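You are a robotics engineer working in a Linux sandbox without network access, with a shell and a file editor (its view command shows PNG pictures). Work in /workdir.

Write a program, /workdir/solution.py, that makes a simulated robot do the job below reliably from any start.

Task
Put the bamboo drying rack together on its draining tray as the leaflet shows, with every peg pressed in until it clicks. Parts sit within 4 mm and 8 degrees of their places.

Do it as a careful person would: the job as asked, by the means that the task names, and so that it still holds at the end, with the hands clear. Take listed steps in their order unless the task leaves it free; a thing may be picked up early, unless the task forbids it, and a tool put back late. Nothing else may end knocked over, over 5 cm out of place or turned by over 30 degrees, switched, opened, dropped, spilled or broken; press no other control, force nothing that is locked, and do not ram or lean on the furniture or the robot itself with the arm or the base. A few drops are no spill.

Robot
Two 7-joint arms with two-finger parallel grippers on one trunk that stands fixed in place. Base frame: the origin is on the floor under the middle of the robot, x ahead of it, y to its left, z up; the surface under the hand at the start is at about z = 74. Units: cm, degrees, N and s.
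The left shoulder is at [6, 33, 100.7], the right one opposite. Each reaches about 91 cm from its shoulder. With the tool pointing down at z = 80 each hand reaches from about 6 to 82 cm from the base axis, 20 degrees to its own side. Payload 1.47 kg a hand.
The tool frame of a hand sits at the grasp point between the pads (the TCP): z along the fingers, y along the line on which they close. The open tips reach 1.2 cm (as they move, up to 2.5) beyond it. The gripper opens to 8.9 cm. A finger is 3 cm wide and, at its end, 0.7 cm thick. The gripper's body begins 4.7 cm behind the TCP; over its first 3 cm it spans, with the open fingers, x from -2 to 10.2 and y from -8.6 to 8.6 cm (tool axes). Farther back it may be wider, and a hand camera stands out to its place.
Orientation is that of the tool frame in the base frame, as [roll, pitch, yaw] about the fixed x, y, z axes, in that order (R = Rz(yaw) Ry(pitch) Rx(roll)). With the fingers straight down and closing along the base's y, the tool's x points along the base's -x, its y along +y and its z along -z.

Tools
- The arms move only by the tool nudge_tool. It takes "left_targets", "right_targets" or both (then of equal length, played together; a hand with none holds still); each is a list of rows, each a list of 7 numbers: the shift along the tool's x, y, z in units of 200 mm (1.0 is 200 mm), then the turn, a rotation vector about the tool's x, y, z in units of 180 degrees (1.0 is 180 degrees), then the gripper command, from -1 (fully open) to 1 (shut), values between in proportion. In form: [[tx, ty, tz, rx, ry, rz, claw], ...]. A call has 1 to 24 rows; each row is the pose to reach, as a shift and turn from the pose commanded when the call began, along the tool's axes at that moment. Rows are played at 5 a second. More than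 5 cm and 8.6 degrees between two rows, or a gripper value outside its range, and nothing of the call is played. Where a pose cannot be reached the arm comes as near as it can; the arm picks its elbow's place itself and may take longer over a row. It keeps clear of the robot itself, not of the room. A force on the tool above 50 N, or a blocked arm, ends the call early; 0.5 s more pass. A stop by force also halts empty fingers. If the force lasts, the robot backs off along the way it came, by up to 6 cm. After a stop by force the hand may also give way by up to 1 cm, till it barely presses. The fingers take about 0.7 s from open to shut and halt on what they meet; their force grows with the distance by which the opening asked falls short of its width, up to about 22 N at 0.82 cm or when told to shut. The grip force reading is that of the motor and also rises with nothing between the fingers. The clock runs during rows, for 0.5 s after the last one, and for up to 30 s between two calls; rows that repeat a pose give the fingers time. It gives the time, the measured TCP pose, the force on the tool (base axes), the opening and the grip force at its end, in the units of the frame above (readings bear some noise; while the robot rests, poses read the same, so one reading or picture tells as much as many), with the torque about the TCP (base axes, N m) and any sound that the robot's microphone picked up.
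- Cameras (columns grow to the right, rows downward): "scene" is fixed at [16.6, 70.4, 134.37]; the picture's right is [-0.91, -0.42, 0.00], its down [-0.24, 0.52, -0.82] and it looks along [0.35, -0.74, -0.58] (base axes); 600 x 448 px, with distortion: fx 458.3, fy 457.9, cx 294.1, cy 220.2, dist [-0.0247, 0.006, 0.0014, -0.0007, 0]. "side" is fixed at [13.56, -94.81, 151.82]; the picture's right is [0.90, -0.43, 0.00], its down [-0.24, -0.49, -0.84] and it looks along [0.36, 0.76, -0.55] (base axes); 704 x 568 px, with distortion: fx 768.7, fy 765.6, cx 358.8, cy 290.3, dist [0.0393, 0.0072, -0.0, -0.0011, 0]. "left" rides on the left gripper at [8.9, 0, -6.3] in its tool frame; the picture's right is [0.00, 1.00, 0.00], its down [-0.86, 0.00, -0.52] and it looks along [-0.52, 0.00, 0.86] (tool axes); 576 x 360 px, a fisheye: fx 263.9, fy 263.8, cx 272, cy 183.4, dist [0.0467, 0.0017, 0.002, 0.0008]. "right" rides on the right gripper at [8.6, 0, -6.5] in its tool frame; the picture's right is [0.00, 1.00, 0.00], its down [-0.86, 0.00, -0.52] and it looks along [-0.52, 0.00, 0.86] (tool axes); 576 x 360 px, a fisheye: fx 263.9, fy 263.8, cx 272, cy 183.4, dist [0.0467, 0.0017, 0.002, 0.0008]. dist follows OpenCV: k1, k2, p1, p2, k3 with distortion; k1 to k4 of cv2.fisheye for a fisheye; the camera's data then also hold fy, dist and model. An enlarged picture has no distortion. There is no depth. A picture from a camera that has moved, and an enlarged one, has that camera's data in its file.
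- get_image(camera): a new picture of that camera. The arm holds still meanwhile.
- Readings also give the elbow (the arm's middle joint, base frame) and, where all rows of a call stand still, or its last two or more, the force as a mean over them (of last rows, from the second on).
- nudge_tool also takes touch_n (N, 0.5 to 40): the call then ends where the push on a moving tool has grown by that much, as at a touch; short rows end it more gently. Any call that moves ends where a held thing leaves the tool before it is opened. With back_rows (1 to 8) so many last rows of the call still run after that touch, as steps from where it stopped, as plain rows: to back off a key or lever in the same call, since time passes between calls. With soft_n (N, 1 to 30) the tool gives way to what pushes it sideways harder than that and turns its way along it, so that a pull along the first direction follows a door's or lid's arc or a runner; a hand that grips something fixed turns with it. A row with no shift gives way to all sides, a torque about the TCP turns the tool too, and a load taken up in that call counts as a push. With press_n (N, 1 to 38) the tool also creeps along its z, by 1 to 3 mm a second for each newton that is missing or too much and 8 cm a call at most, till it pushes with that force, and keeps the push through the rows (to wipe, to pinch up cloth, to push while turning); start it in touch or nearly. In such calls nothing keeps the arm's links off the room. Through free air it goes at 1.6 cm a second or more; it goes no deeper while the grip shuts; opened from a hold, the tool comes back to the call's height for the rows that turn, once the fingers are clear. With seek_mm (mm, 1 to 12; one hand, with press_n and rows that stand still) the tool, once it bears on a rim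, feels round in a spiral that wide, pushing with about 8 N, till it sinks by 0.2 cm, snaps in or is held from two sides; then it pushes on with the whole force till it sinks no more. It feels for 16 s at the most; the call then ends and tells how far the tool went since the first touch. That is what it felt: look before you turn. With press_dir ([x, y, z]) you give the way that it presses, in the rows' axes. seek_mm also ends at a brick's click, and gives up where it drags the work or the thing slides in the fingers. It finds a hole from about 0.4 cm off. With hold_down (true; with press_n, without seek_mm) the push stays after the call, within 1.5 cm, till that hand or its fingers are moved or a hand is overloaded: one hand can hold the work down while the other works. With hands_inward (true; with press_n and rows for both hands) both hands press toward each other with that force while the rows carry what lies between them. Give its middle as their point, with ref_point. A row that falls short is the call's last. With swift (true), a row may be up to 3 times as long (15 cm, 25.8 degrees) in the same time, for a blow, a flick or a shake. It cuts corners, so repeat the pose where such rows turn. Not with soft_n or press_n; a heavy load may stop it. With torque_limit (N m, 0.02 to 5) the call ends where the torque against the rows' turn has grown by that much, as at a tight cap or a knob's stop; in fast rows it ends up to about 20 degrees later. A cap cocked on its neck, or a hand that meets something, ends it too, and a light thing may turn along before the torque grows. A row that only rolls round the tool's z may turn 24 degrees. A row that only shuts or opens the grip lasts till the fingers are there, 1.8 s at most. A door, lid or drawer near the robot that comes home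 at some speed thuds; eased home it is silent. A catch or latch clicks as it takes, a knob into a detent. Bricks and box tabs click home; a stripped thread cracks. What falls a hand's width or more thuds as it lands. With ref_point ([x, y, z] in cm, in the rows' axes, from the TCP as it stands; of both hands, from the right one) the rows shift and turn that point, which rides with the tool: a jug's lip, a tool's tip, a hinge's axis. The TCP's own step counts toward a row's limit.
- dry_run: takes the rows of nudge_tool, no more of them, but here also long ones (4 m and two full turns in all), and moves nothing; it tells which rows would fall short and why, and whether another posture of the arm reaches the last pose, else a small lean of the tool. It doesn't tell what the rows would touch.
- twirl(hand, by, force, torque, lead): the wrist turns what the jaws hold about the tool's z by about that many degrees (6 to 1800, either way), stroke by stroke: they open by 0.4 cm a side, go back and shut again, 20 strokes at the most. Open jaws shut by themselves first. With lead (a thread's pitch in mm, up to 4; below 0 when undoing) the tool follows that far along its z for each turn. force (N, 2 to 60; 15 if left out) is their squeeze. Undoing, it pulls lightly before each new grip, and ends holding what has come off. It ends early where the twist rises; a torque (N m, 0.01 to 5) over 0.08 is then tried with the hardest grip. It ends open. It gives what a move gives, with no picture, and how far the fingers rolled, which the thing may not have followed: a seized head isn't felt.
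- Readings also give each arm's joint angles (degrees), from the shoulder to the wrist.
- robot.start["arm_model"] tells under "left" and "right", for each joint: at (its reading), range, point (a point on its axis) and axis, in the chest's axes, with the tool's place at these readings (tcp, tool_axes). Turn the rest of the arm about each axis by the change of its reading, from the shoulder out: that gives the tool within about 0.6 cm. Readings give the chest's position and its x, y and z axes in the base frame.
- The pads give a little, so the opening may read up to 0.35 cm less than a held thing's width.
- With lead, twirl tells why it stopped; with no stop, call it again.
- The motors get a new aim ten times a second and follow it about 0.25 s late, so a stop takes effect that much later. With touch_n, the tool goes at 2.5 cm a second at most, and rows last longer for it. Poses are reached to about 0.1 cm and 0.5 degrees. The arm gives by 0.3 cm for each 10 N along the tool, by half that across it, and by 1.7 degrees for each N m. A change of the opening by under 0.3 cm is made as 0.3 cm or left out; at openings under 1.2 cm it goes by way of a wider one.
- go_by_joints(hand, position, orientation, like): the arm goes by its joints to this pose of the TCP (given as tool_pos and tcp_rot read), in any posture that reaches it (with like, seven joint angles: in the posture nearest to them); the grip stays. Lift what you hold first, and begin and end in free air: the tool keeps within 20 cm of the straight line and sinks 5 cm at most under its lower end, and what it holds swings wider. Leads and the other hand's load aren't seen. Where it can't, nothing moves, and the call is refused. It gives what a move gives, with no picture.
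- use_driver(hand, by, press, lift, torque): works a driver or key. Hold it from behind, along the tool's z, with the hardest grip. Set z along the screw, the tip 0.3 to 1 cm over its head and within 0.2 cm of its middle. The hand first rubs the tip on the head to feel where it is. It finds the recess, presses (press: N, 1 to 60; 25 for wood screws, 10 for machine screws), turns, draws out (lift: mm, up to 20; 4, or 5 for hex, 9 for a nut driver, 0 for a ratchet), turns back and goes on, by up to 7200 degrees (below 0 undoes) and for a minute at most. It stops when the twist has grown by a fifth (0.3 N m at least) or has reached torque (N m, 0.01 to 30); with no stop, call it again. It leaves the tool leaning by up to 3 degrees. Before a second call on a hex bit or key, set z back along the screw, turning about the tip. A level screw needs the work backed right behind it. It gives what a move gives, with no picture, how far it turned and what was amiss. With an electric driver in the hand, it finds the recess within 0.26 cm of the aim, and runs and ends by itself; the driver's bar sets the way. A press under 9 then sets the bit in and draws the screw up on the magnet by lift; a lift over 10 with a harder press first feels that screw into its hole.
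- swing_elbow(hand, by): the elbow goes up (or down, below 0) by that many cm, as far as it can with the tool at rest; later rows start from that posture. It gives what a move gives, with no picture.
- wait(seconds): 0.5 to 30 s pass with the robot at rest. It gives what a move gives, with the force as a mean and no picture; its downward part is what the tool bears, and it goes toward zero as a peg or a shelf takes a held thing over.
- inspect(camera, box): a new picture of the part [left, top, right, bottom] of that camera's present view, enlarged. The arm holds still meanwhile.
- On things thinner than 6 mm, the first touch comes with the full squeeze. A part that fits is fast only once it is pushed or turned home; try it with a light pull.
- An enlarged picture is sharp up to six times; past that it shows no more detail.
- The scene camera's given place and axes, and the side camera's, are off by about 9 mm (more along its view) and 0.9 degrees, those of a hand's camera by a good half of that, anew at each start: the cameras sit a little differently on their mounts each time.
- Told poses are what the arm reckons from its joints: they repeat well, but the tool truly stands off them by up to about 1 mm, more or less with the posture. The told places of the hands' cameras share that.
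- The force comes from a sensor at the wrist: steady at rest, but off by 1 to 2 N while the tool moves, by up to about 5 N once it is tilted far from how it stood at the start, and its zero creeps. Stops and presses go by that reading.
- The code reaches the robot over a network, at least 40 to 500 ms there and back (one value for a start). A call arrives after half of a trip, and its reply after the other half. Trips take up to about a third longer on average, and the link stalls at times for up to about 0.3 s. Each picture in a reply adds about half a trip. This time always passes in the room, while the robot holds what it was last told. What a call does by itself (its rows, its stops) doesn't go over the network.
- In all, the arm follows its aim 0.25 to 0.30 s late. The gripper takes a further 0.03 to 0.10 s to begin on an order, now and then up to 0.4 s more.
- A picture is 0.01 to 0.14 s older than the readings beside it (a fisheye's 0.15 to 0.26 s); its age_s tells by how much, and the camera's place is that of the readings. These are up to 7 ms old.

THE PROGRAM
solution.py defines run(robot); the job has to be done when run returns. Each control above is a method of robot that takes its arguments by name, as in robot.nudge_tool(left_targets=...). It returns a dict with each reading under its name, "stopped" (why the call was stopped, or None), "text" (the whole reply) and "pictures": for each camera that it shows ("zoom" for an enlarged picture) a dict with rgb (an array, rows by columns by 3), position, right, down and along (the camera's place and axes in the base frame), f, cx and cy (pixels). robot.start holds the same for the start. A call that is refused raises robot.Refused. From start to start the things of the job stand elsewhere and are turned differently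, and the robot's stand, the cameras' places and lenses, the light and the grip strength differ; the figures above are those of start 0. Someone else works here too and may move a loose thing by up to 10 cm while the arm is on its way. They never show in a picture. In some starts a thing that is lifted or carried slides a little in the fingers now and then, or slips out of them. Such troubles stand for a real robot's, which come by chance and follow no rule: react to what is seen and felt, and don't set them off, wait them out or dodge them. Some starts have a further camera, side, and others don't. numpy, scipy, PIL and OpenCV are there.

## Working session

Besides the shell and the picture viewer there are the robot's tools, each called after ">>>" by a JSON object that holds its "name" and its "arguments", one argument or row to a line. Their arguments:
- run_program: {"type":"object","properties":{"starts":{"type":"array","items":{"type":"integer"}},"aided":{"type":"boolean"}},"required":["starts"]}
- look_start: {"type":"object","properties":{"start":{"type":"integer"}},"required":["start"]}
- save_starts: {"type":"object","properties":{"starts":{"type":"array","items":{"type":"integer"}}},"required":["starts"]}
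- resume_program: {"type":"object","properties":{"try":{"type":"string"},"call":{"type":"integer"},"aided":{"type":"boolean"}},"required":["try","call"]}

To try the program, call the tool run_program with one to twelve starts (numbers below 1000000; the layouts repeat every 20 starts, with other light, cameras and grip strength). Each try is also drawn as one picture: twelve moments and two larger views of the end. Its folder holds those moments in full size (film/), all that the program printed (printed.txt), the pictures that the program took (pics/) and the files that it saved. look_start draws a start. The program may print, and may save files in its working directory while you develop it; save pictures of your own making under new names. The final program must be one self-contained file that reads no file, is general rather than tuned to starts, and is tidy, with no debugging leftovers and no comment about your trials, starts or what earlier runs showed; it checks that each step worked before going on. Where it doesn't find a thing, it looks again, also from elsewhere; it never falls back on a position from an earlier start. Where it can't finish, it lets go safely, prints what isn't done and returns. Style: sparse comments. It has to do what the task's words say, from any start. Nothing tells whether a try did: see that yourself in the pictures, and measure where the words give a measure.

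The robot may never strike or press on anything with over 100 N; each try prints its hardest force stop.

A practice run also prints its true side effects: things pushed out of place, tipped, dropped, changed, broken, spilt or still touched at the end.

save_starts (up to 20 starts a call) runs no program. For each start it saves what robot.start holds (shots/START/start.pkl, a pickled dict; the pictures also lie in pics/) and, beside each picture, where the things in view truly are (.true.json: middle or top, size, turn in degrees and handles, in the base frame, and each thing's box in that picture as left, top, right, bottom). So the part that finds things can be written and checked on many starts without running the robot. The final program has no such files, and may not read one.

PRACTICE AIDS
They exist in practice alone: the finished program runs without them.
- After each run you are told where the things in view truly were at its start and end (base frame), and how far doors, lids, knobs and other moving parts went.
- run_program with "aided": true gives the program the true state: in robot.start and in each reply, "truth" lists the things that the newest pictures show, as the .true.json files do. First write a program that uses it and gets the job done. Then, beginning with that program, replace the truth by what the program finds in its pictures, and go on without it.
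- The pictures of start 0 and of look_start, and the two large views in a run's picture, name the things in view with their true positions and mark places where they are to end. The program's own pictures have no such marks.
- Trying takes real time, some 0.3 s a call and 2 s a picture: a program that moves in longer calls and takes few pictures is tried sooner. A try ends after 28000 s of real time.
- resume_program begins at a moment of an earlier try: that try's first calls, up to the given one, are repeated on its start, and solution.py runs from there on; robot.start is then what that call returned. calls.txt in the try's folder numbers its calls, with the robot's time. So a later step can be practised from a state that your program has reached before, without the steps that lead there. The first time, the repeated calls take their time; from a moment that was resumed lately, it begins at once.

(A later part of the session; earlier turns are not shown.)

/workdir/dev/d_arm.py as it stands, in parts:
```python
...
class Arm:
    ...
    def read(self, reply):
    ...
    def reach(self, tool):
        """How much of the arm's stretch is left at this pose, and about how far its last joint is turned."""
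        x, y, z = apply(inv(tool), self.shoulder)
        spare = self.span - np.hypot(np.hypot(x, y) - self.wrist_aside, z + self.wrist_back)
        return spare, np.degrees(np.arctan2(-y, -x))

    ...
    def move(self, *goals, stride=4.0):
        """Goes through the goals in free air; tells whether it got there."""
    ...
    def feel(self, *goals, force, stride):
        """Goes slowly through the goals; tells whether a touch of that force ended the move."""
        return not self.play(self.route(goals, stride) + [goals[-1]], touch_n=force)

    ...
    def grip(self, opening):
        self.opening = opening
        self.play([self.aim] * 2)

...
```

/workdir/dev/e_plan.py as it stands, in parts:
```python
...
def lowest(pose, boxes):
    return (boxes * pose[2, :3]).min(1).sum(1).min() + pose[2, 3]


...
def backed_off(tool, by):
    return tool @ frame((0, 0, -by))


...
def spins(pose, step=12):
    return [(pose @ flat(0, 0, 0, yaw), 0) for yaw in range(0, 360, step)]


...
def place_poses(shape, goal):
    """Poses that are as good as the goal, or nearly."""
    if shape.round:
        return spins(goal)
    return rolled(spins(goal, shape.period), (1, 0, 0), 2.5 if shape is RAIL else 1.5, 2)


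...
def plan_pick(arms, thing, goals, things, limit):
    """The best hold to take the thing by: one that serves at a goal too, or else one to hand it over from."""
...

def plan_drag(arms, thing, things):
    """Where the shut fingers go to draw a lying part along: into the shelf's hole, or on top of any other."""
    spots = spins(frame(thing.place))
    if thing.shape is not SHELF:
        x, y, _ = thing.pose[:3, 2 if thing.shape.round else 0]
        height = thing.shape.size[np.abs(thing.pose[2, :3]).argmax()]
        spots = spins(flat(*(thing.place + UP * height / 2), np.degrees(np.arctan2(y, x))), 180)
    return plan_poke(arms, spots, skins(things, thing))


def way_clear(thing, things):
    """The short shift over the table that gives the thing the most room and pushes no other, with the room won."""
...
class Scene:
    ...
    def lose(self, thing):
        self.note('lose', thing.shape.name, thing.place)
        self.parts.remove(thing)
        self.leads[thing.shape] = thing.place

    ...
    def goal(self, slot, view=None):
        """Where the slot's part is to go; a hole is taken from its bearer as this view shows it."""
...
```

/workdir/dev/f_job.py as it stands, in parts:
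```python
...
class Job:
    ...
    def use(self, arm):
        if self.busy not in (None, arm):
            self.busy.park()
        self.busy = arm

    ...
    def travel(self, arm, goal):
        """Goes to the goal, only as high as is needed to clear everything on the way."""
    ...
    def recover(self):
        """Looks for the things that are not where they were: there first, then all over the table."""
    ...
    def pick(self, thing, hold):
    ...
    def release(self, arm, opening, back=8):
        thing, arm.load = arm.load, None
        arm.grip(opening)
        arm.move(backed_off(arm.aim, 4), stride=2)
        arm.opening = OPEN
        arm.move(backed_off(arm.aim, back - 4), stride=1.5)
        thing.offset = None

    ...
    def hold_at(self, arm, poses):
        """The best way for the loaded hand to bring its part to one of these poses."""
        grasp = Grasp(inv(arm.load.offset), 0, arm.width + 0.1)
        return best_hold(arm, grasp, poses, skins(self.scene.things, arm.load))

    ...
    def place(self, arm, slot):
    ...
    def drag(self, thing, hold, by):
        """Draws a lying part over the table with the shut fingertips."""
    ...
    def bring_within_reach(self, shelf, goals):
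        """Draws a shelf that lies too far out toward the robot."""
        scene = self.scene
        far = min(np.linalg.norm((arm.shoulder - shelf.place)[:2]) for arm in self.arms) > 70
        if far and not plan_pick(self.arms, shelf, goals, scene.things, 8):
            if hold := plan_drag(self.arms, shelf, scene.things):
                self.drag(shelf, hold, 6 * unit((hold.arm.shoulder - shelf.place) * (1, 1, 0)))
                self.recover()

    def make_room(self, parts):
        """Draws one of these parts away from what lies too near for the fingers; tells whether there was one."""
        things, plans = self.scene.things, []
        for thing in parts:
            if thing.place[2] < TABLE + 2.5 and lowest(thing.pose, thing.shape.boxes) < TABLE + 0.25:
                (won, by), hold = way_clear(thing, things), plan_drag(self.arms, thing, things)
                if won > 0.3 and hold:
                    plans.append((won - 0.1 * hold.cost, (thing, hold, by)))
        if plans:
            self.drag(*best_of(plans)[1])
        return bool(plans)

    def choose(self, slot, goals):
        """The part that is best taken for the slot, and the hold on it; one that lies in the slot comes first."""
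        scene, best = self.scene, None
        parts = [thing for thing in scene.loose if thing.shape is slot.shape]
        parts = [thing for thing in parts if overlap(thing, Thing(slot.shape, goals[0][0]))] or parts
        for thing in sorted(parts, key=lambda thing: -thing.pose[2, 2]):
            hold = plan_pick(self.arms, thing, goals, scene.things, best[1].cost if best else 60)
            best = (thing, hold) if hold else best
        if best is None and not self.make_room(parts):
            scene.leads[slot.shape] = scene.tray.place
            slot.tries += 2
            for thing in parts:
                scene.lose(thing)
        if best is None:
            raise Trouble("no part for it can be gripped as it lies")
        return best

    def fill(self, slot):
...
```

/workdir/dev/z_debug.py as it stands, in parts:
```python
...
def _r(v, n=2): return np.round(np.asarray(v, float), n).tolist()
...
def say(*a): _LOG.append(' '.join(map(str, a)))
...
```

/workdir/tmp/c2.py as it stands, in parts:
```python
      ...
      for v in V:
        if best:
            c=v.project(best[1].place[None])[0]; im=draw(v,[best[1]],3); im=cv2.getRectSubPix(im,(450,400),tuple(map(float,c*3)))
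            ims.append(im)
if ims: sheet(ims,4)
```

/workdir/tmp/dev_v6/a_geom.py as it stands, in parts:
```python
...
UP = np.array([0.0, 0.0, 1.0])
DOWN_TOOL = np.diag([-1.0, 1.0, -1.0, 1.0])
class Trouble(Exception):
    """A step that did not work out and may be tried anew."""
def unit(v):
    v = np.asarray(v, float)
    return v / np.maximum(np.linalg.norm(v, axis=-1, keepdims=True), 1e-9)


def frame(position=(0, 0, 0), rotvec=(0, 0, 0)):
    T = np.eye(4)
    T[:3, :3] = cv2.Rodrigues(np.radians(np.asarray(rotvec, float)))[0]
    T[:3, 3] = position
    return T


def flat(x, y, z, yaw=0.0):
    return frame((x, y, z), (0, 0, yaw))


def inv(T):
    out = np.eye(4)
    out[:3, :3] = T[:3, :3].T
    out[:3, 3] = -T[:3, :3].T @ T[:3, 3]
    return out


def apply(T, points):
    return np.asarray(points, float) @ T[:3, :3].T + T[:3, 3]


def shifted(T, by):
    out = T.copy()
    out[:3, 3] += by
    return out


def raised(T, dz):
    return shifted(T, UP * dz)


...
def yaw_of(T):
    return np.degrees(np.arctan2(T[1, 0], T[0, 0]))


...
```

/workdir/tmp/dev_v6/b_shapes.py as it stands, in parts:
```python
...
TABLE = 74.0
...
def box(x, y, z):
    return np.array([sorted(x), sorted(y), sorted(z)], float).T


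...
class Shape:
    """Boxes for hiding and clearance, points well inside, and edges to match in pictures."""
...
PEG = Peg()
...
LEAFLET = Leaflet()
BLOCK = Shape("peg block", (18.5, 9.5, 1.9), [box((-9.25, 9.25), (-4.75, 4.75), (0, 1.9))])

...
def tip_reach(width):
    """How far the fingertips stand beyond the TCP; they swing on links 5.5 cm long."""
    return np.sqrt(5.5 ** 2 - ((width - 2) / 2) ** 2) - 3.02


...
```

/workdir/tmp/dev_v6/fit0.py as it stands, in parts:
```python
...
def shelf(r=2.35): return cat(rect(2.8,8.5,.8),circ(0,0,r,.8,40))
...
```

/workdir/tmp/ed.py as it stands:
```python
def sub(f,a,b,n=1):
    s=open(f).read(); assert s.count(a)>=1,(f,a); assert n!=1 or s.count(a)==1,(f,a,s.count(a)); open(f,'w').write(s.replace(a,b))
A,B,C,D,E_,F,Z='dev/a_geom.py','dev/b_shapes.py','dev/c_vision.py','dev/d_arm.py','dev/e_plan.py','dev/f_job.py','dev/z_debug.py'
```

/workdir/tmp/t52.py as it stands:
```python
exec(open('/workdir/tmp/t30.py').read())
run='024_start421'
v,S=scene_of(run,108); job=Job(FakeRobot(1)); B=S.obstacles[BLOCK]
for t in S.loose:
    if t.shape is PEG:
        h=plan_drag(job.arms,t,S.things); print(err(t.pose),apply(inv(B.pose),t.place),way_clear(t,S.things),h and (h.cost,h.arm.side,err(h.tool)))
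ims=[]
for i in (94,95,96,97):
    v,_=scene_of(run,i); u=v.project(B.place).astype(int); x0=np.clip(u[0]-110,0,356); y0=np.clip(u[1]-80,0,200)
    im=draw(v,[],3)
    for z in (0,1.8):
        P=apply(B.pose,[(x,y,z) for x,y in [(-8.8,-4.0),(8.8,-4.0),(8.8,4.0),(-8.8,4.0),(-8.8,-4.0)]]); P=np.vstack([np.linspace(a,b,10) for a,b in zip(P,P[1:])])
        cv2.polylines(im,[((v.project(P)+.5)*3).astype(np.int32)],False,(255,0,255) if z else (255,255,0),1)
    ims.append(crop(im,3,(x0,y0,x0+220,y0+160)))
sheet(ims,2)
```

View /workdir/tmp/a.png

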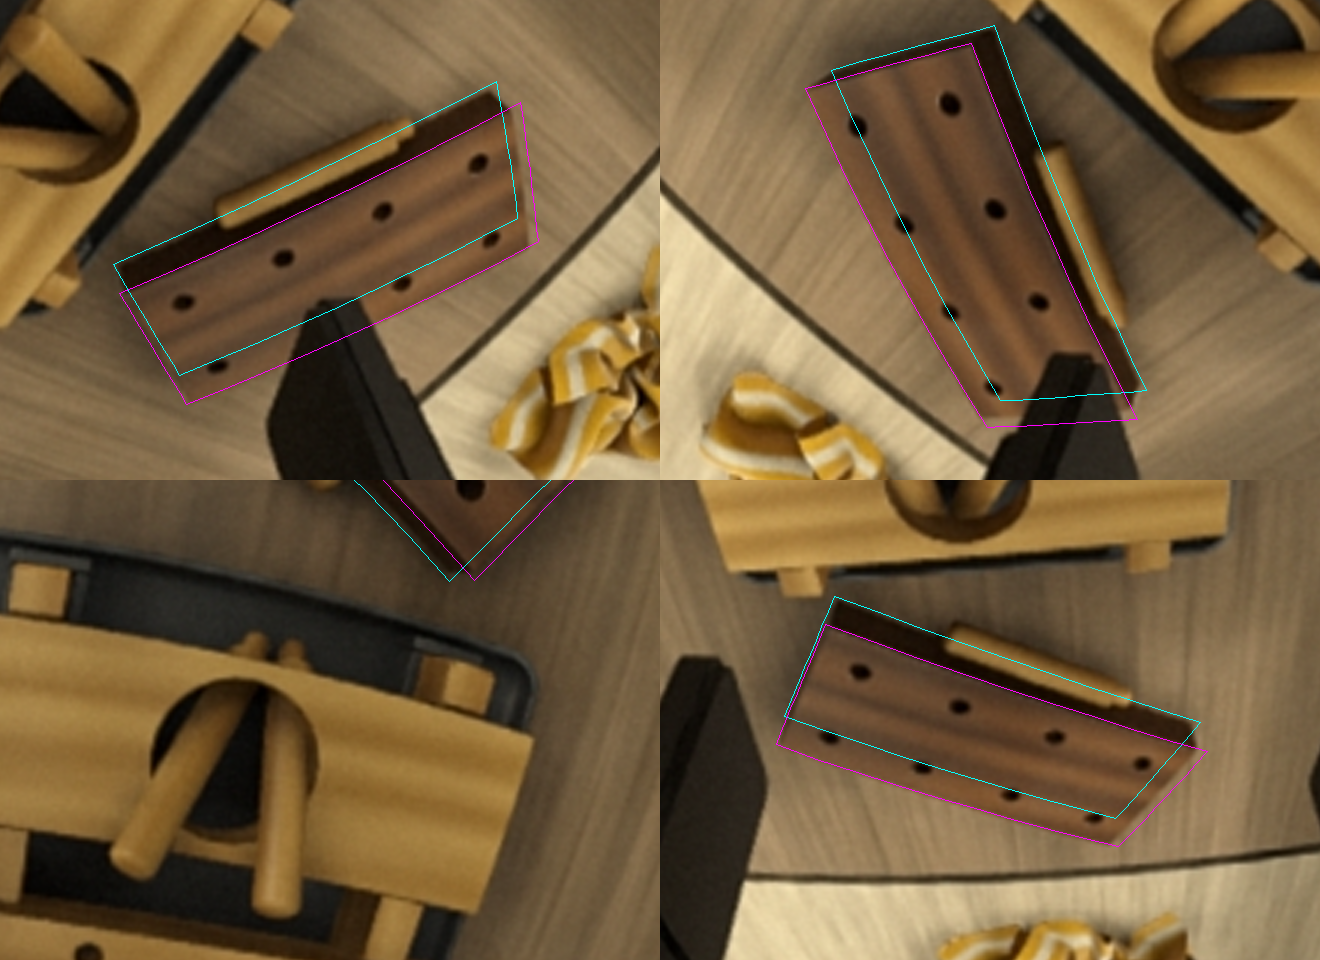

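```bash
cd /workdir; python - <<'E'
exec(open('tmp/ed.py').read())
sub(B,'BLOCK = Shape("peg block", (18.5, 9.5, 1.9), [box((-9.25, 9.25), (-4.75, 4.75), (0, 1.9))])','BLOCK = Shape("peg block", (17.4, 8, 1.8), [box((-8.7, 8.7), (-4, 4), (0, 1.8))])')
sub(E_,'def plan_drag(arms, thing, things):','def plan_drag(arms, thing, by, things):')
sub(E_,'''        spots = spins(flat(*(thing.place + UP * height / 2), np.degrees(np.arctan2(y, x))), 180)''','''        top = flat(*(thing.place + UP * height / 2), np.degrees(np.arctan2(y, x)))
        spots = spins(top, 180) + spins(shifted(top, 0.25 * unit(by)), 180)''')
sub(F,'''        far = min(np.linalg.norm((arm.shoulder - shelf.place)[:2]) for arm in self.arms) > 70
        if far and not plan_pick(self.arms, shelf, goals, scene.things, 8):
            if hold := plan_drag(self.arms, shelf, scene.things):
                self.drag(shelf, hold, 6 * unit((hold.arm.shoulder - shelf.place) * (1, 1, 0)))
                self.recover()
''','''        way = min(((arm.shoulder - shelf.place) * (1, 1, 0) for arm in self.arms), key=np.linalg.norm)
        if np.linalg.norm(way) > 70 and not plan_pick(self.arms, shelf, goals, scene.things, 8):
            if hold := plan_drag(self.arms, shelf, way, scene.things):
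                self.drag(shelf, hold, 6 * unit(way))
                self.recover()
''')
sub(F,'''            if thing.place[2] < TABLE + 2.5 and lowest(thing.pose, thing.shape.boxes) < TABLE + 0.25:
                (won, by), hold = way_clear(thing, things), plan_drag(self.arms, thing, things)
                if won > 0.3 and hold:
                    plans.append((won - 0.1 * hold.cost, (thing, hold, by)))
''','''            lies = thing.place[2] < TABLE + 2.5 and lowest(thing.pose, thing.shape.boxes) < TABLE + 0.25
            won, by = way_clear(thing, things)
            if lies and won > 0.3 and (hold := plan_drag(self.arms, thing, by, things)):
                plans.append((won - 0.1 * hold.cost, (thing, hold, by)))
''')
sub(F,'''        if best is None and not self.make_room(parts):
            scene.leads[slot.shape] = scene.tray.place
            slot.tries += 2
            for thing in parts:
                scene.lose(thing)
        if best is None:
            raise Trouble("no part for it can be gripped as it lies")
        return best
''','''        if best:
            return best
        if self.make_room(parts):
            slot.tries -= 0.5
        else:
            scene.leads[slot.shape] = scene.tray.place
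            slot.tries += 2
            for thing in parts:
                scene.lose(thing)
        raise Trouble("no part for it can be gripped as it lies")
''')
E
sed -i 's/h=plan_drag(job.arms,t,S.things)/S.obstacles[BLOCK].shape=BLOCK; h=way_clear(t,S.things)[0] and plan_drag(job.arms,t,way_clear(t,S.things)[1],S.things)/' tmp/t52.py; python tmp/t52.py
cat > tmp/crowd2.py <<'E'

# ---- test: the last peg is laid against the block or the tray
_fill0 = Job.fill; _did = set()
def _fill3(self, slot):
    s = self.scene
    if slot.name not in _did:
        _did.add(slot.name)
        if slot.name == 'near peg of slat 4':
            thing, hold = self.choose(slot, place_poses(PEG, s.goal(slot))); self.pick(thing, hold); arm = hold.arm
            B = s.obstacles[BLOCK].pose; k = np.sign(B[1, 1]); wall = B @ flat(0, 4 * k, 0, 0 if k > 0 else 180)
            if int(s.tray.place[0] * 1e4) % 3 == 0: wall = s.tray.pose @ flat(3, -9.45, 0, 180)
            hs = [self.hold_at(arm, spins(wall @ flat(0, 2.2, 4.5, a) @ frame(rotvec=(0, -25, 0)))) for a in (0, 180)]
            h = min(filter(None, hs), key=lambda h: h.cost)
            self.travel(arm, h.tool); self.release(arm, 2.6); thing.pose = wall; s.lose(thing); self.recover()
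            for _ in range(3):
                ts = [t for t in s.loose if t.shape is PEG]
                if not ts: break
                t = ts[0]; y = apply(inv(wall), t.place)[1]; say('FORCED gap', _r(y - 0.64))
                if y < 0.85: break
                tool = flat(*(t.place * (1, 1, 0) + wall[:3, 1] * 2.2 + UP * (TABLE + 0.3)), yaw_of(wall)) @ backed_off(DOWN_TOOL, tip_reach(0))
                tool = min((tool, tool @ flat(0, 0, 0, 180)), key=lambda T: abs(arm.reach(T)[1]))
                self.use(arm); arm.grip(0); self.travel(arm, raised(tool, 4)); arm.move(tool, stride=1)
                arm.feel(shifted(tool, -wall[:3, 1] * (y + 2.2 - 0.64 - 1.28 - 0.2)), force=3, stride=0.2); arm.move(raised(arm.aim, 6), stride=1)
                s.lose(t); self.recover()
    return _fill0(self, slot)
Job.fill = _fill3
E
./build.sh dev/z_debug.py tmp/crowd2.py
```

```text
[ 57.32 -18.45  74.64 -24.56 -87.55 -24.56] [0.316 4.672 0.64 ] (np.float64(1.5599513810312775), array([5., 0., 0.])) (np.float64(2.8855474827762166), 'right', array([ 57.57, -18.45,  77.67, 173.31, -48.62,   0.  ]))
[  57.74   -4.6    78.53  -77.76 -127.45  -23.71] [-6.416 16.784  4.529] (0, None) 0
```

>>> {"name": "run_program", "arguments": {
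  "starts": [428,431,432,437]
}}

```text
start 428: the program ran to its end; ended at 1075 s after 423 calls; force stops 0; side effects: none; picture: runs/025_start428/film.png
truly, at the start (base frame, cm): notched rail middle [50.7, -3.0, 75.6], turned 92.0 degrees; notched rail middle [55.9, -3.3, 75.6], turned -84.0 degrees; drilled slat middle [49.4, 27.3, 75.0], turned 1.0 degrees; drilled slat middle [55.4, 26.3, 75.0], turned 17.0 degrees; drilled slat middle [64.9, 28.4, 75.0], turned -15.0 degrees; drilled slat middle [71.5, 26.0, 75.0], turned 177.0 degrees; cup shelf middle [81.4, 26.5, 74.8], turned -166.0 degrees; chopstick cup middle [83.1, -21.2, 79.0], turned 27.0 degrees; bamboo peg middle [61.9, -23.6, 79.1], turned -69.0 degrees; bamboo peg middle [63.5, -27.8, 79.1], turned -69.0 degrees; bamboo peg middle [66.0, -22.0, 79.1], turned -69.0 degrees; bamboo peg middle [67.6, -26.2, 79.1], turned -69.0 degrees; bamboo peg middle [70.1, -20.4, 79.1], turned -69.0 degrees; bamboo peg middle [71.7, -24.6, 79.1], turned -69.0 degrees; bamboo peg middle [74.2, -18.8, 79.1], turned -69.0 degrees; bamboo peg middle [75.8, -23.0, 79.1], turned -69.0 degrees
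truly, at the end (base frame, cm): notched rail middle [64.3, 1.2, 76.0], turned -90.0 degrees; notched rail middle [76.3, 1.2, 76.0], turned -90.0 degrees; drilled slat middle [70.4, 3.0, 77.2], turned 90.0 degrees; drilled slat middle [70.4, 11.8, 77.2], turned 90.0 degrees; drilled slat middle [70.4, 7.4, 77.2], turned -90.0 degrees; drilled slat middle [70.4, -1.4, 77.2], turned -90.0 degrees; cup shelf middle [70.4, -7.6, 77.0], turned -90.0 degrees; chopstick cup middle [70.4, -7.5, 79.4], turned 45.0 degrees; bamboo peg middle [67.4, 3.0, 81.5], turned 8.0 degrees; bamboo peg middle [67.3, -1.4, 81.5], turned -130.0 degrees; bamboo peg middle [67.4, 11.8, 81.5], turned -16.0 degrees; bamboo peg middle [73.4, -1.4, 81.6], turned -39.0 degrees; bamboo peg middle [73.4, 3.0, 81.6], turned 8.0 degrees; bamboo peg middle [67.4, 7.4, 81.5], turned -73.0 degrees; bamboo peg middle [73.4, 11.8, 81.5], turned -66.0 degrees; bamboo peg middle [73.4, 7.4, 81.5], turned -41.0 degrees
The rack is assembled.
real 1651s 1 troubles

start 431: the program ran to its end; ended at 1316 s after 528 calls; force stops 0; side effects: none; picture: runs/025_start431/film.png
truly, at the start (base frame, cm): notched rail middle [48.9, 3.8, 75.6], turned -91.0 degrees; notched rail middle [57.2, 2.7, 75.6], turned -91.0 degrees; drilled slat middle [50.4, 33.8, 75.0], turned -178.0 degrees; drilled slat middle [55.5, 29.3, 75.0], turned -9.0 degrees; drilled slat middle [61.6, 35.9, 75.0], turned -6.0 degrees; drilled slat middle [71.3, 32.3, 75.0], turned -9.0 degrees; cup shelf middle [79.9, 32.8, 74.8], turned -178.0 degrees; chopstick cup middle [75.9, -16.2, 79.0], turned 115.0 degrees; bamboo peg middle [48.9, -16.8, 79.1], turned -81.0 degrees; bamboo peg middle [49.6, -21.2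, 79.1], turned -81.0 degrees; bamboo peg middle [53.3, -16.1, 79.1], turned -81.0 degrees; bamboo peg middle [54.0, -20.5, 79.1], turned -81.0 degrees; bamboo peg middle [57.6, -15.4, 79.1], turned -81.0 degrees; bamboo peg middle [58.3, -19.9, 79.1], turned -81.0 degrees; bamboo peg middle [62.0, -14.7, 79.1], turned -81.0 degrees; bamboo peg middle [62.7, -19.2, 79.1], turned -81.0 degrees
truly, at the end (base frame, cm): notched rail middle [76.1, 6.4, 76.0], turned -90.0 degrees; notched rail middle [64.1, 6.5, 76.0], turned -90.0 degrees; drilled slat middle [70.1, 3.9, 77.2], turned -90.0 degrees; drilled slat middle [70.1, 8.3, 77.2], turned -90.0 degrees; drilled slat middle [70.2, 17.1, 77.2], turned -90.0 degrees; drilled slat middle [70.2, 12.7, 77.2], turned -90.0 degrees; cup shelf middle [70.1, -2.3, 77.0], turned -90.0 degrees; chopstick cup middle [70.2, -2.2, 79.4], turned 133.0 degrees; bamboo peg middle [67.1, 3.9, 81.5], turned 162.0 degrees; bamboo peg middle [73.1, 3.9, 81.5], turned -53.0 degrees; bamboo peg middle [73.2, 12.6, 81.5], turned 11.0 degrees; bamboo peg middle [67.1, 8.3, 81.5], turned -53.0 degrees; bamboo peg middle [67.2, 17.1, 81.5], turned -99.0 degrees; bamboo peg middle [73.1, 8.3, 81.5], turned -41.0 degrees; bamboo peg middle [73.2, 17.1, 81.5], turned -75.0 degrees; bamboo peg middle [67.3, 12.7, 81.5], turned -15.0 degrees
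Not done: near peg of slat 2
real 2012s 6 troubles

start 432: the program ran to its end; ended at 916 s after 402 calls; force stops 0; side effects: none; picture: runs/025_start432/film.png
truly, at the start (base frame, cm): notched rail middle [45.1, 6.3, 75.6], turned -90.0 degrees; notched rail middle [48.3, 7.4, 75.6], turned 89.0 degrees; drilled slat middle [41.5, 24.3, 75.0], turned -179.0 degrees; drilled slat middle [48.7, 31.6, 75.0], turned 5.0 degrees; drilled slat middle [56.7, 35.1, 75.0], turned -177.0 degrees; drilled slat middle [63.5, 35.4, 75.0], turned -10.0 degrees; cup shelf middle [80.2, 29.3, 74.8], turned -172.0 degrees; chopstick cup middle [68.2, -15.5, 79.0], turned 2.0 degrees; bamboo peg middle [47.9, -15.2, 79.1], turned -118.0 degrees; bamboo peg middle [45.8, -19.1, 79.1], turned -118.0 degrees; bamboo peg middle [51.8, -17.2, 79.1], turned -118.0 degrees; bamboo peg middle [49.7, -21.2, 79.1], turned -118.0 degrees; bamboo peg middle [55.7, -19.3, 79.1], turned -118.0 degrees; bamboo peg middle [53.6, -23.3, 79.1], turned -118.0 degrees; bamboo peg middle [59.6, -21.4, 79.1], turned -118.0 degrees; bamboo peg middle [57.5, -25.3, 79.1], turned -118.0 degrees
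truly, at the end (base frame, cm): notched rail middle [71.2, 6.3, 76.0], turned -90.0 degrees; notched rail middle [59.2, 6.3, 76.0], turned -90.0 degrees; drilled slat middle [65.2, 16.8, 77.2], turned -90.0 degrees; drilled slat middle [65.1, 8.0, 77.2], turned 90.0 degrees; drilled slat middle [65.1, 3.7, 77.2], turned -90.0 degrees; drilled slat middle [65.2, 12.4, 77.2], turned -90.0 degrees; cup shelf middle [65.2, -2.5, 77.0], turned -90.0 degrees; chopstick cup middle [65.3, -2.4, 79.4], turned 20.0 degrees; bamboo peg middle [62.1, 3.7, 81.5], turned 13.0 degrees; bamboo peg middle [68.2, 12.5, 81.6], turned -76.0 degrees; bamboo peg middle [68.2, 16.9, 81.6], turned -40.0 degrees; bamboo peg middle [62.2, 16.8, 81.5], turned -27.0 degrees; bamboo peg middle [62.2, 12.4, 81.5], turned -73.0 degrees; bamboo peg middle [68.1, 8.0, 81.6], turned -50.0 degrees; bamboo peg middle [62.1, 8.0, 81.5], turned -62.0 degrees; bamboo peg middle [68.1, 3.7, 81.5], turned -76.0 degrees
The rack is assembled.
real 1459s 1 troubles

start 437: the program ran to its end; ended at 935 s after 368 calls; force stops 0; side effects: none; picture: runs/025_start437/film.png
truly, at the start (base frame, cm): notched rail middle [39.0, -7.9, 75.6], turned -81.0 degrees; notched rail middle [31.7, -2.2, 75.6], turned 93.0 degrees; drilled slat middle [36.4, 20.5, 75.0], turned 1.0 degrees; drilled slat middle [40.8, 16.8, 75.0], turned 5.0 degrees; drilled slat middle [45.3, 21.3, 75.0], turned 2.0 degrees; drilled slat middle [50.4, 19.3, 75.0], turned 1.0 degrees; cup shelf middle [62.7, 21.5, 74.8], turned -88.0 degrees; chopstick cup middle [38.7, -39.5, 79.0], turned -57.0 degrees; bamboo peg middle [36.5, -28.0, 79.1], turned -90.0 degrees; bamboo peg middle [36.5, -32.5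, 79.1], turned -90.0 degrees; bamboo peg middle [40.9, -28.0, 79.1], turned -90.0 degrees; bamboo peg middle [40.9, -32.5, 79.1], turned -90.0 degrees; bamboo peg middle [45.3, -28.0, 79.1], turned -90.0 degrees; bamboo peg middle [45.3, -32.5, 79.1], turned -90.0 degrees; bamboo peg middle [49.7, -28.0, 79.1], turned -90.0 degrees; bamboo peg middle [49.7, -32.5, 79.1], turned -90.0 degrees
truly, at the end (base frame, cm): notched rail middle [61.0, -8.7, 76.0], turned -90.0 degrees; notched rail middle [49.0, -8.7, 76.0], turned -90.0 degrees; drilled slat middle [55.0, -6.9, 77.2], turned 90.0 degrees; drilled slat middle [55.0, -2.5, 77.2], turned 90.0 degrees; drilled slat middle [55.1, 2.0, 77.2], turned 90.0 degrees; drilled slat middle [55.0, -11.2, 77.2], turned 90.0 degrees; cup shelf middle [55.0, -17.5, 77.0], turned -90.0 degrees; chopstick cup middle [55.0, -17.5, 79.4], turned -27.0 degrees; bamboo peg middle [58.0, -11.2, 81.5], turned -73.0 degrees; bamboo peg middle [52.0, -11.2, 81.5], turned -171.0 degrees; bamboo peg middle [52.0, -2.5, 81.5], turned -60.0 degrees; bamboo peg middle [58.0, -6.9, 81.5], turned -72.0 degrees; bamboo peg middle [58.0, -2.5, 81.5], turned -61.0 degrees; bamboo peg middle [51.9, -6.8, 81.5], turned -60.0 degrees; bamboo peg middle [58.1, 2.0, 81.5], turned -61.0 degrees; bamboo peg middle [52.1, 2.0, 81.5], turned -60.0 degrees
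The rack is assembled.
real 1481s 0 troubles
```

```bash
cd /workdir; ls runs | tail -8; grep -E "FORCED|DRAG|TROUBLE|found|verify" runs/025_start*/log.txt | cut -c1-220 | head -80; wc -l dev/*.py; cat build.sh
```

```text
024_start421
024_start423
024_start428
024_start431
025_start428
025_start431
025_start432
025_start437
runs/025_start428/log.txt:   found peg [74.27, -18.78, 79.15, 0.0, 0.0, -0.0] 0.93
runs/025_start428/log.txt:   found peg [66.05, -21.95, 79.15, 0.0, 0.0, 0.0] 0.93
runs/025_start428/log.txt:   found peg [75.88, -22.96, 79.15, 0.0, 0.0, -0.0] 0.93
runs/025_start428/log.txt:   found peg [71.79, -24.55, 79.15, 0.0, 0.0, 0.0] 0.93
runs/025_start428/log.txt:   found peg [70.17, -20.37, 79.15, 0.0, 0.0, 0.0] 0.96
runs/025_start428/log.txt:   found peg [61.96, -23.54, 79.15, 0.0, 0.0, 0.0] 0.92
runs/025_start428/log.txt:   found peg [67.69, -26.13, 79.15, 0.0, 0.0, 0.0] 0.92
runs/025_start428/log.txt:   found peg [63.6, -27.72, 79.15, 0.0, 0.0, -0.0] 0.87
runs/025_start428/log.txt:   found cup [83.17, -21.15, 79.0, 0.0, 0.0, 0.0] 1.0
runs/025_start428/log.txt:   found shelf [81.51, 26.65, 74.8, 0.0, 0.0, 104.51] 0.95
runs/025_start428/log.txt:   found rail [50.97, -2.97, 75.6, 0.0, 0.0, 92.78] 0.94
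runs/025_start428/log.txt:   found rail [56.11, -3.29, 75.6, 0.0, 0.0, -83.86] 0.91
runs/025_start428/log.txt:   found slat [71.61, 26.08, 75.0, 0.0, 0.0, 87.59] 0.98
runs/025_start428/log.txt:   found slat [55.53, 26.29, 75.0, 0.0, 0.0, 107.81] 0.97
runs/025_start428/log.txt:   found slat [49.45, 27.26, 75.0, 0.0, 0.0, 91.47] 0.97
runs/025_start428/log.txt:   found slat [64.97, 28.49, 75.0, 0.0, 0.0, 75.6] 0.97
runs/025_start428/log.txt:   verify far rail 0.91 [0.02, -0.01, -0.09, 0.03, -0.01, -0.19]
runs/025_start428/log.txt:   verify near rail 0.92 [0.01, 0.04, 0.0, 0.03, 0.04, -0.06]
runs/025_start428/log.txt:   verify slat 1 0.94 [0.09, -0.05, 0.02, 0.09, -0.04, 0.13]
runs/025_start428/log.txt:   verify slat 2 0.97 [0.09, 0.0, -0.01, 0.09, 0.0, 0.11]
runs/025_start428/log.txt:   verify slat 3 0.94 [0.05, -0.05, 0.04, 0.05, -0.05, 0.16]
runs/025_start428/log.txt:TROUBLE in travel: the part slipped out
runs/025_start428/log.txt:   found slat [71.53, 26.51, 75.0, 0.0, 0.0, 90.05] 0.97
runs/025_start428/log.txt:   verify slat 4 0.94 [0.04, -0.02, 0.03, 0.04, 0.02, 0.01]
runs/025_start428/log.txt: DRAG by [-6.0, 0.5, 0.0] plan left shelf [81.5, 26.7, 74.8] face0 c2.8 tips[-0.0, 0.0, -0.0] (5.3 -8 ln19) o0.0
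runs/025_start428/log.txt: DRAGGED
runs/025_start428/log.txt:   verify cup shelf 0.9 [-0.0, -0.02, -0.0, -0.01, -0.0, 0.19]
runs/025_start428/log.txt:   found peg [57.19, -4.32, 74.64, 55.59, -76.99, 55.59] 0.96
runs/025_start428/log.txt:FORCED gap 3.09
runs/025_start428/log.txt:   found peg [57.4, -4.34, 74.64, 57.33, -76.13, 57.33] 0.95
runs/025_start428/log.txt:FORCED gap 2.88
runs/025_start428/log.txt:   found peg [57.99, -4.46, 74.64, 57.62, -75.98, 57.62] 0.97
runs/025_start428/log.txt:FORCED gap 2.29
runs/025_start428/log.txt:   found peg [58.37, -4.5, 74.64, 57.75, -75.91, 57.75] 0.96
runs/025_start428/log.txt:   verify cup 1.0 [0.06, 0.06, 0.07, 0.06, 0.06, 0.08]
runs/025_start428/log.txt:   verify far rail 0.86 [0.03, 0.01, -0.03, -0.01, 0.01, -0.1]
runs/025_start428/log.txt:   verify near rail 0.89 [-0.0, -0.06, 0.13, -0.06, -0.06, -0.11]
runs/025_start428/log.txt:   verify slat 1 0.97 [0.03, 0.02, -0.01, 0.03, 0.03, 0.02]
runs/025_start428/log.txt:   verify slat 2 0.95 [0.04, -0.02, 0.05, 0.04, -0.01, 0.05]
runs/025_start428/log.txt:   verify slat 3 0.9 [0.04, -0.04, 0.04, 0.04, -0.02, 0.05]
runs/025_start428/log.txt:   verify slat 4 0.95 [0.0, -0.01, 0.04, 0.0, 0.02, 0.04]
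runs/025_start428/log.txt:   verify cup shelf 0.86 [-0.01, 0.02, 0.01, -0.01, 0.04, 0.06]
runs/025_start428/log.txt:   verify far peg of slat 1 1.0 [0.0, -0.04, 0.08, 0.0, -0.04, 0.08]
runs/025_start428/log.txt:   verify near peg of slat 1 0.98 [0.02, -0.07, 0.15, 0.02, -0.07, 0.14]
runs/025_start428/log.txt:   verify far peg of slat 2 0.91 [0.01, -0.02, 0.08, 0.01, -0.02, 0.08]
runs/025_start428/log.txt:   verify near peg of slat 2 0.93 [0.03, -0.03, 0.14, 0.03, -0.03, 0.13]
runs/025_start428/log.txt:   verify far peg of slat 3 0.8 [-0.08, -0.01, 0.1, -0.08, -0.01, 0.09]
runs/025_start428/log.txt:   verify near peg of slat 3 0.88 [0.05, -0.01, 0.07, 0.05, -0.01, 0.06]
runs/025_start428/log.txt:   verify far peg of slat 4 0.8 [-0.01, 0.01, 0.03, -0.01, 0.01, 0.02]
runs/025_start428/log.txt:   verify near peg of slat 4 0.86 [-0.01, 0.0, 0.04, -0.01, 0.0, 0.04]
runs/025_start428/log.txt:   verify cup 1.0 [0.05, 0.15, 0.11, 0.05, 0.15, 0.09]
runs/025_start431/log.txt:   found peg [61.87, -14.85, 79.15, 0.0, 0.0, -0.0] 0.93
runs/025_start431/log.txt:   found peg [62.56, -19.29, 79.15, 0.0, 0.0, -0.0] 0.93
runs/025_start431/log.txt:   found peg [58.23, -19.95, 79.15, 0.0, 0.0, 0.0] 0.91
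runs/025_start431/log.txt:   found peg [57.55, -15.53, 79.15, 0.0, 0.0, 0.0] 0.9
runs/025_start431/log.txt:   found peg [53.23, -16.19, 79.15, 0.0, 0.0, 0.0] 0.87
runs/025_start431/log.txt:   found peg [53.9, -20.64, 79.15, 0.0, 0.0, 0.0] 0.87
runs/025_start431/log.txt:   found peg [49.58, -21.29, 79.15, 0.0, 0.0, -0.0] 0.83
runs/025_start431/log.txt:   found peg [48.92, -16.85, 79.15, 0.0, 0.0, 0.0] 0.79
runs/025_start431/log.txt:   found cup [75.74, -16.38, 79.0, 0.0, 0.0, 0.0] 1.0
runs/025_start431/log.txt:   found shelf [79.68, 32.82, 74.8, 0.0, 0.0, 92.39] 0.96
runs/025_start431/log.txt:   found rail [57.14, 2.74, 75.6, -0.0, -0.0, -91.04] 0.89
runs/025_start431/log.txt:   found rail [48.78, 3.81, 75.6, -0.0, -0.0, -90.77] 0.89
runs/025_start431/log.txt:   found slat [50.14, 33.73, 75.0, 0.0, 0.0, 92.05] 0.98
runs/025_start431/log.txt:   found slat [55.29, 29.24, 75.0, 0.0, 0.0, 81.02] 0.98
runs/025_start431/log.txt:   found slat [61.39, 35.88, 75.0, 0.0, 0.0, 84.03] 0.95
runs/025_start431/log.txt:   found slat [71.12, 32.28, 75.0, 0.0, 0.0, 81.13] 0.95
runs/025_start431/log.txt:   verify far rail 0.91 [-0.01, 0.11, -0.27, -0.02, 0.11, -0.1]
runs/025_start431/log.txt:   verify near rail 0.88 [0.05, -0.08, 0.01, 0.04, -0.08, 0.1]
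runs/025_start431/log.txt:   verify slat 1 0.91 [0.01, 0.01, -0.03, 0.0, -0.01, 0.07]
runs/025_start431/log.txt:   verify slat 2 0.91 [0.04, 0.0, -0.02, 0.04, 0.02, 0.03]
runs/025_start431/log.txt:   verify slat 3 0.89 [0.05, -0.05, 0.04, 0.05, -0.08, 0.1]
runs/025_start431/log.txt:   verify slat 4 0.79 [-0.07, 0.07, 0.01, -0.07, 0.04, 0.05]
runs/025_start431/log.txt: DRAG by [-6.0, 0.0, 0.0] plan left shelf [79.7, 32.7, 74.8] face0 c1.8 tips[-0.0, 0.0, -0.0] (3.3 0 ln9) o0.0
runs/025_start431/log.txt: DRAGGED
runs/025_start431/log.txt:   verify cup shelf 0.91 [0.04, -0.03, -0.0, 0.04, 0.02, 0.01]
runs/025_start431/log.txt:   found peg [51.95, -10.33, 74.64, 124.31, -6.28, 124.31] 0.77
runs/025_start431/log.txt:FORCED gap 3.62
runs/025_start431/log.txt:   found peg [52.86, -10.83, 74.64, -4.69, -89.91, -4.69] 0.87
runs/025_start431/log.txt:FORCED gap 2.99
    90 dev/a_geom.py
    56 dev/arm0.py
   258 dev/b_shapes.py
    23 dev/base0.py
   368 dev/c_vision.py
   140 dev/d_arm.py
   102 dev/dbg.py
   546 dev/e_plan.py
   557 dev/f_job.py
    39 dev/fit0.py
    20 dev/x_survey.py
    83 dev/z_debug.py
  2282 total
#!/bin/bash
cd /workdir; cat dev/[a-f]_*.py $@ > solution.py; python -c "import solution"
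```

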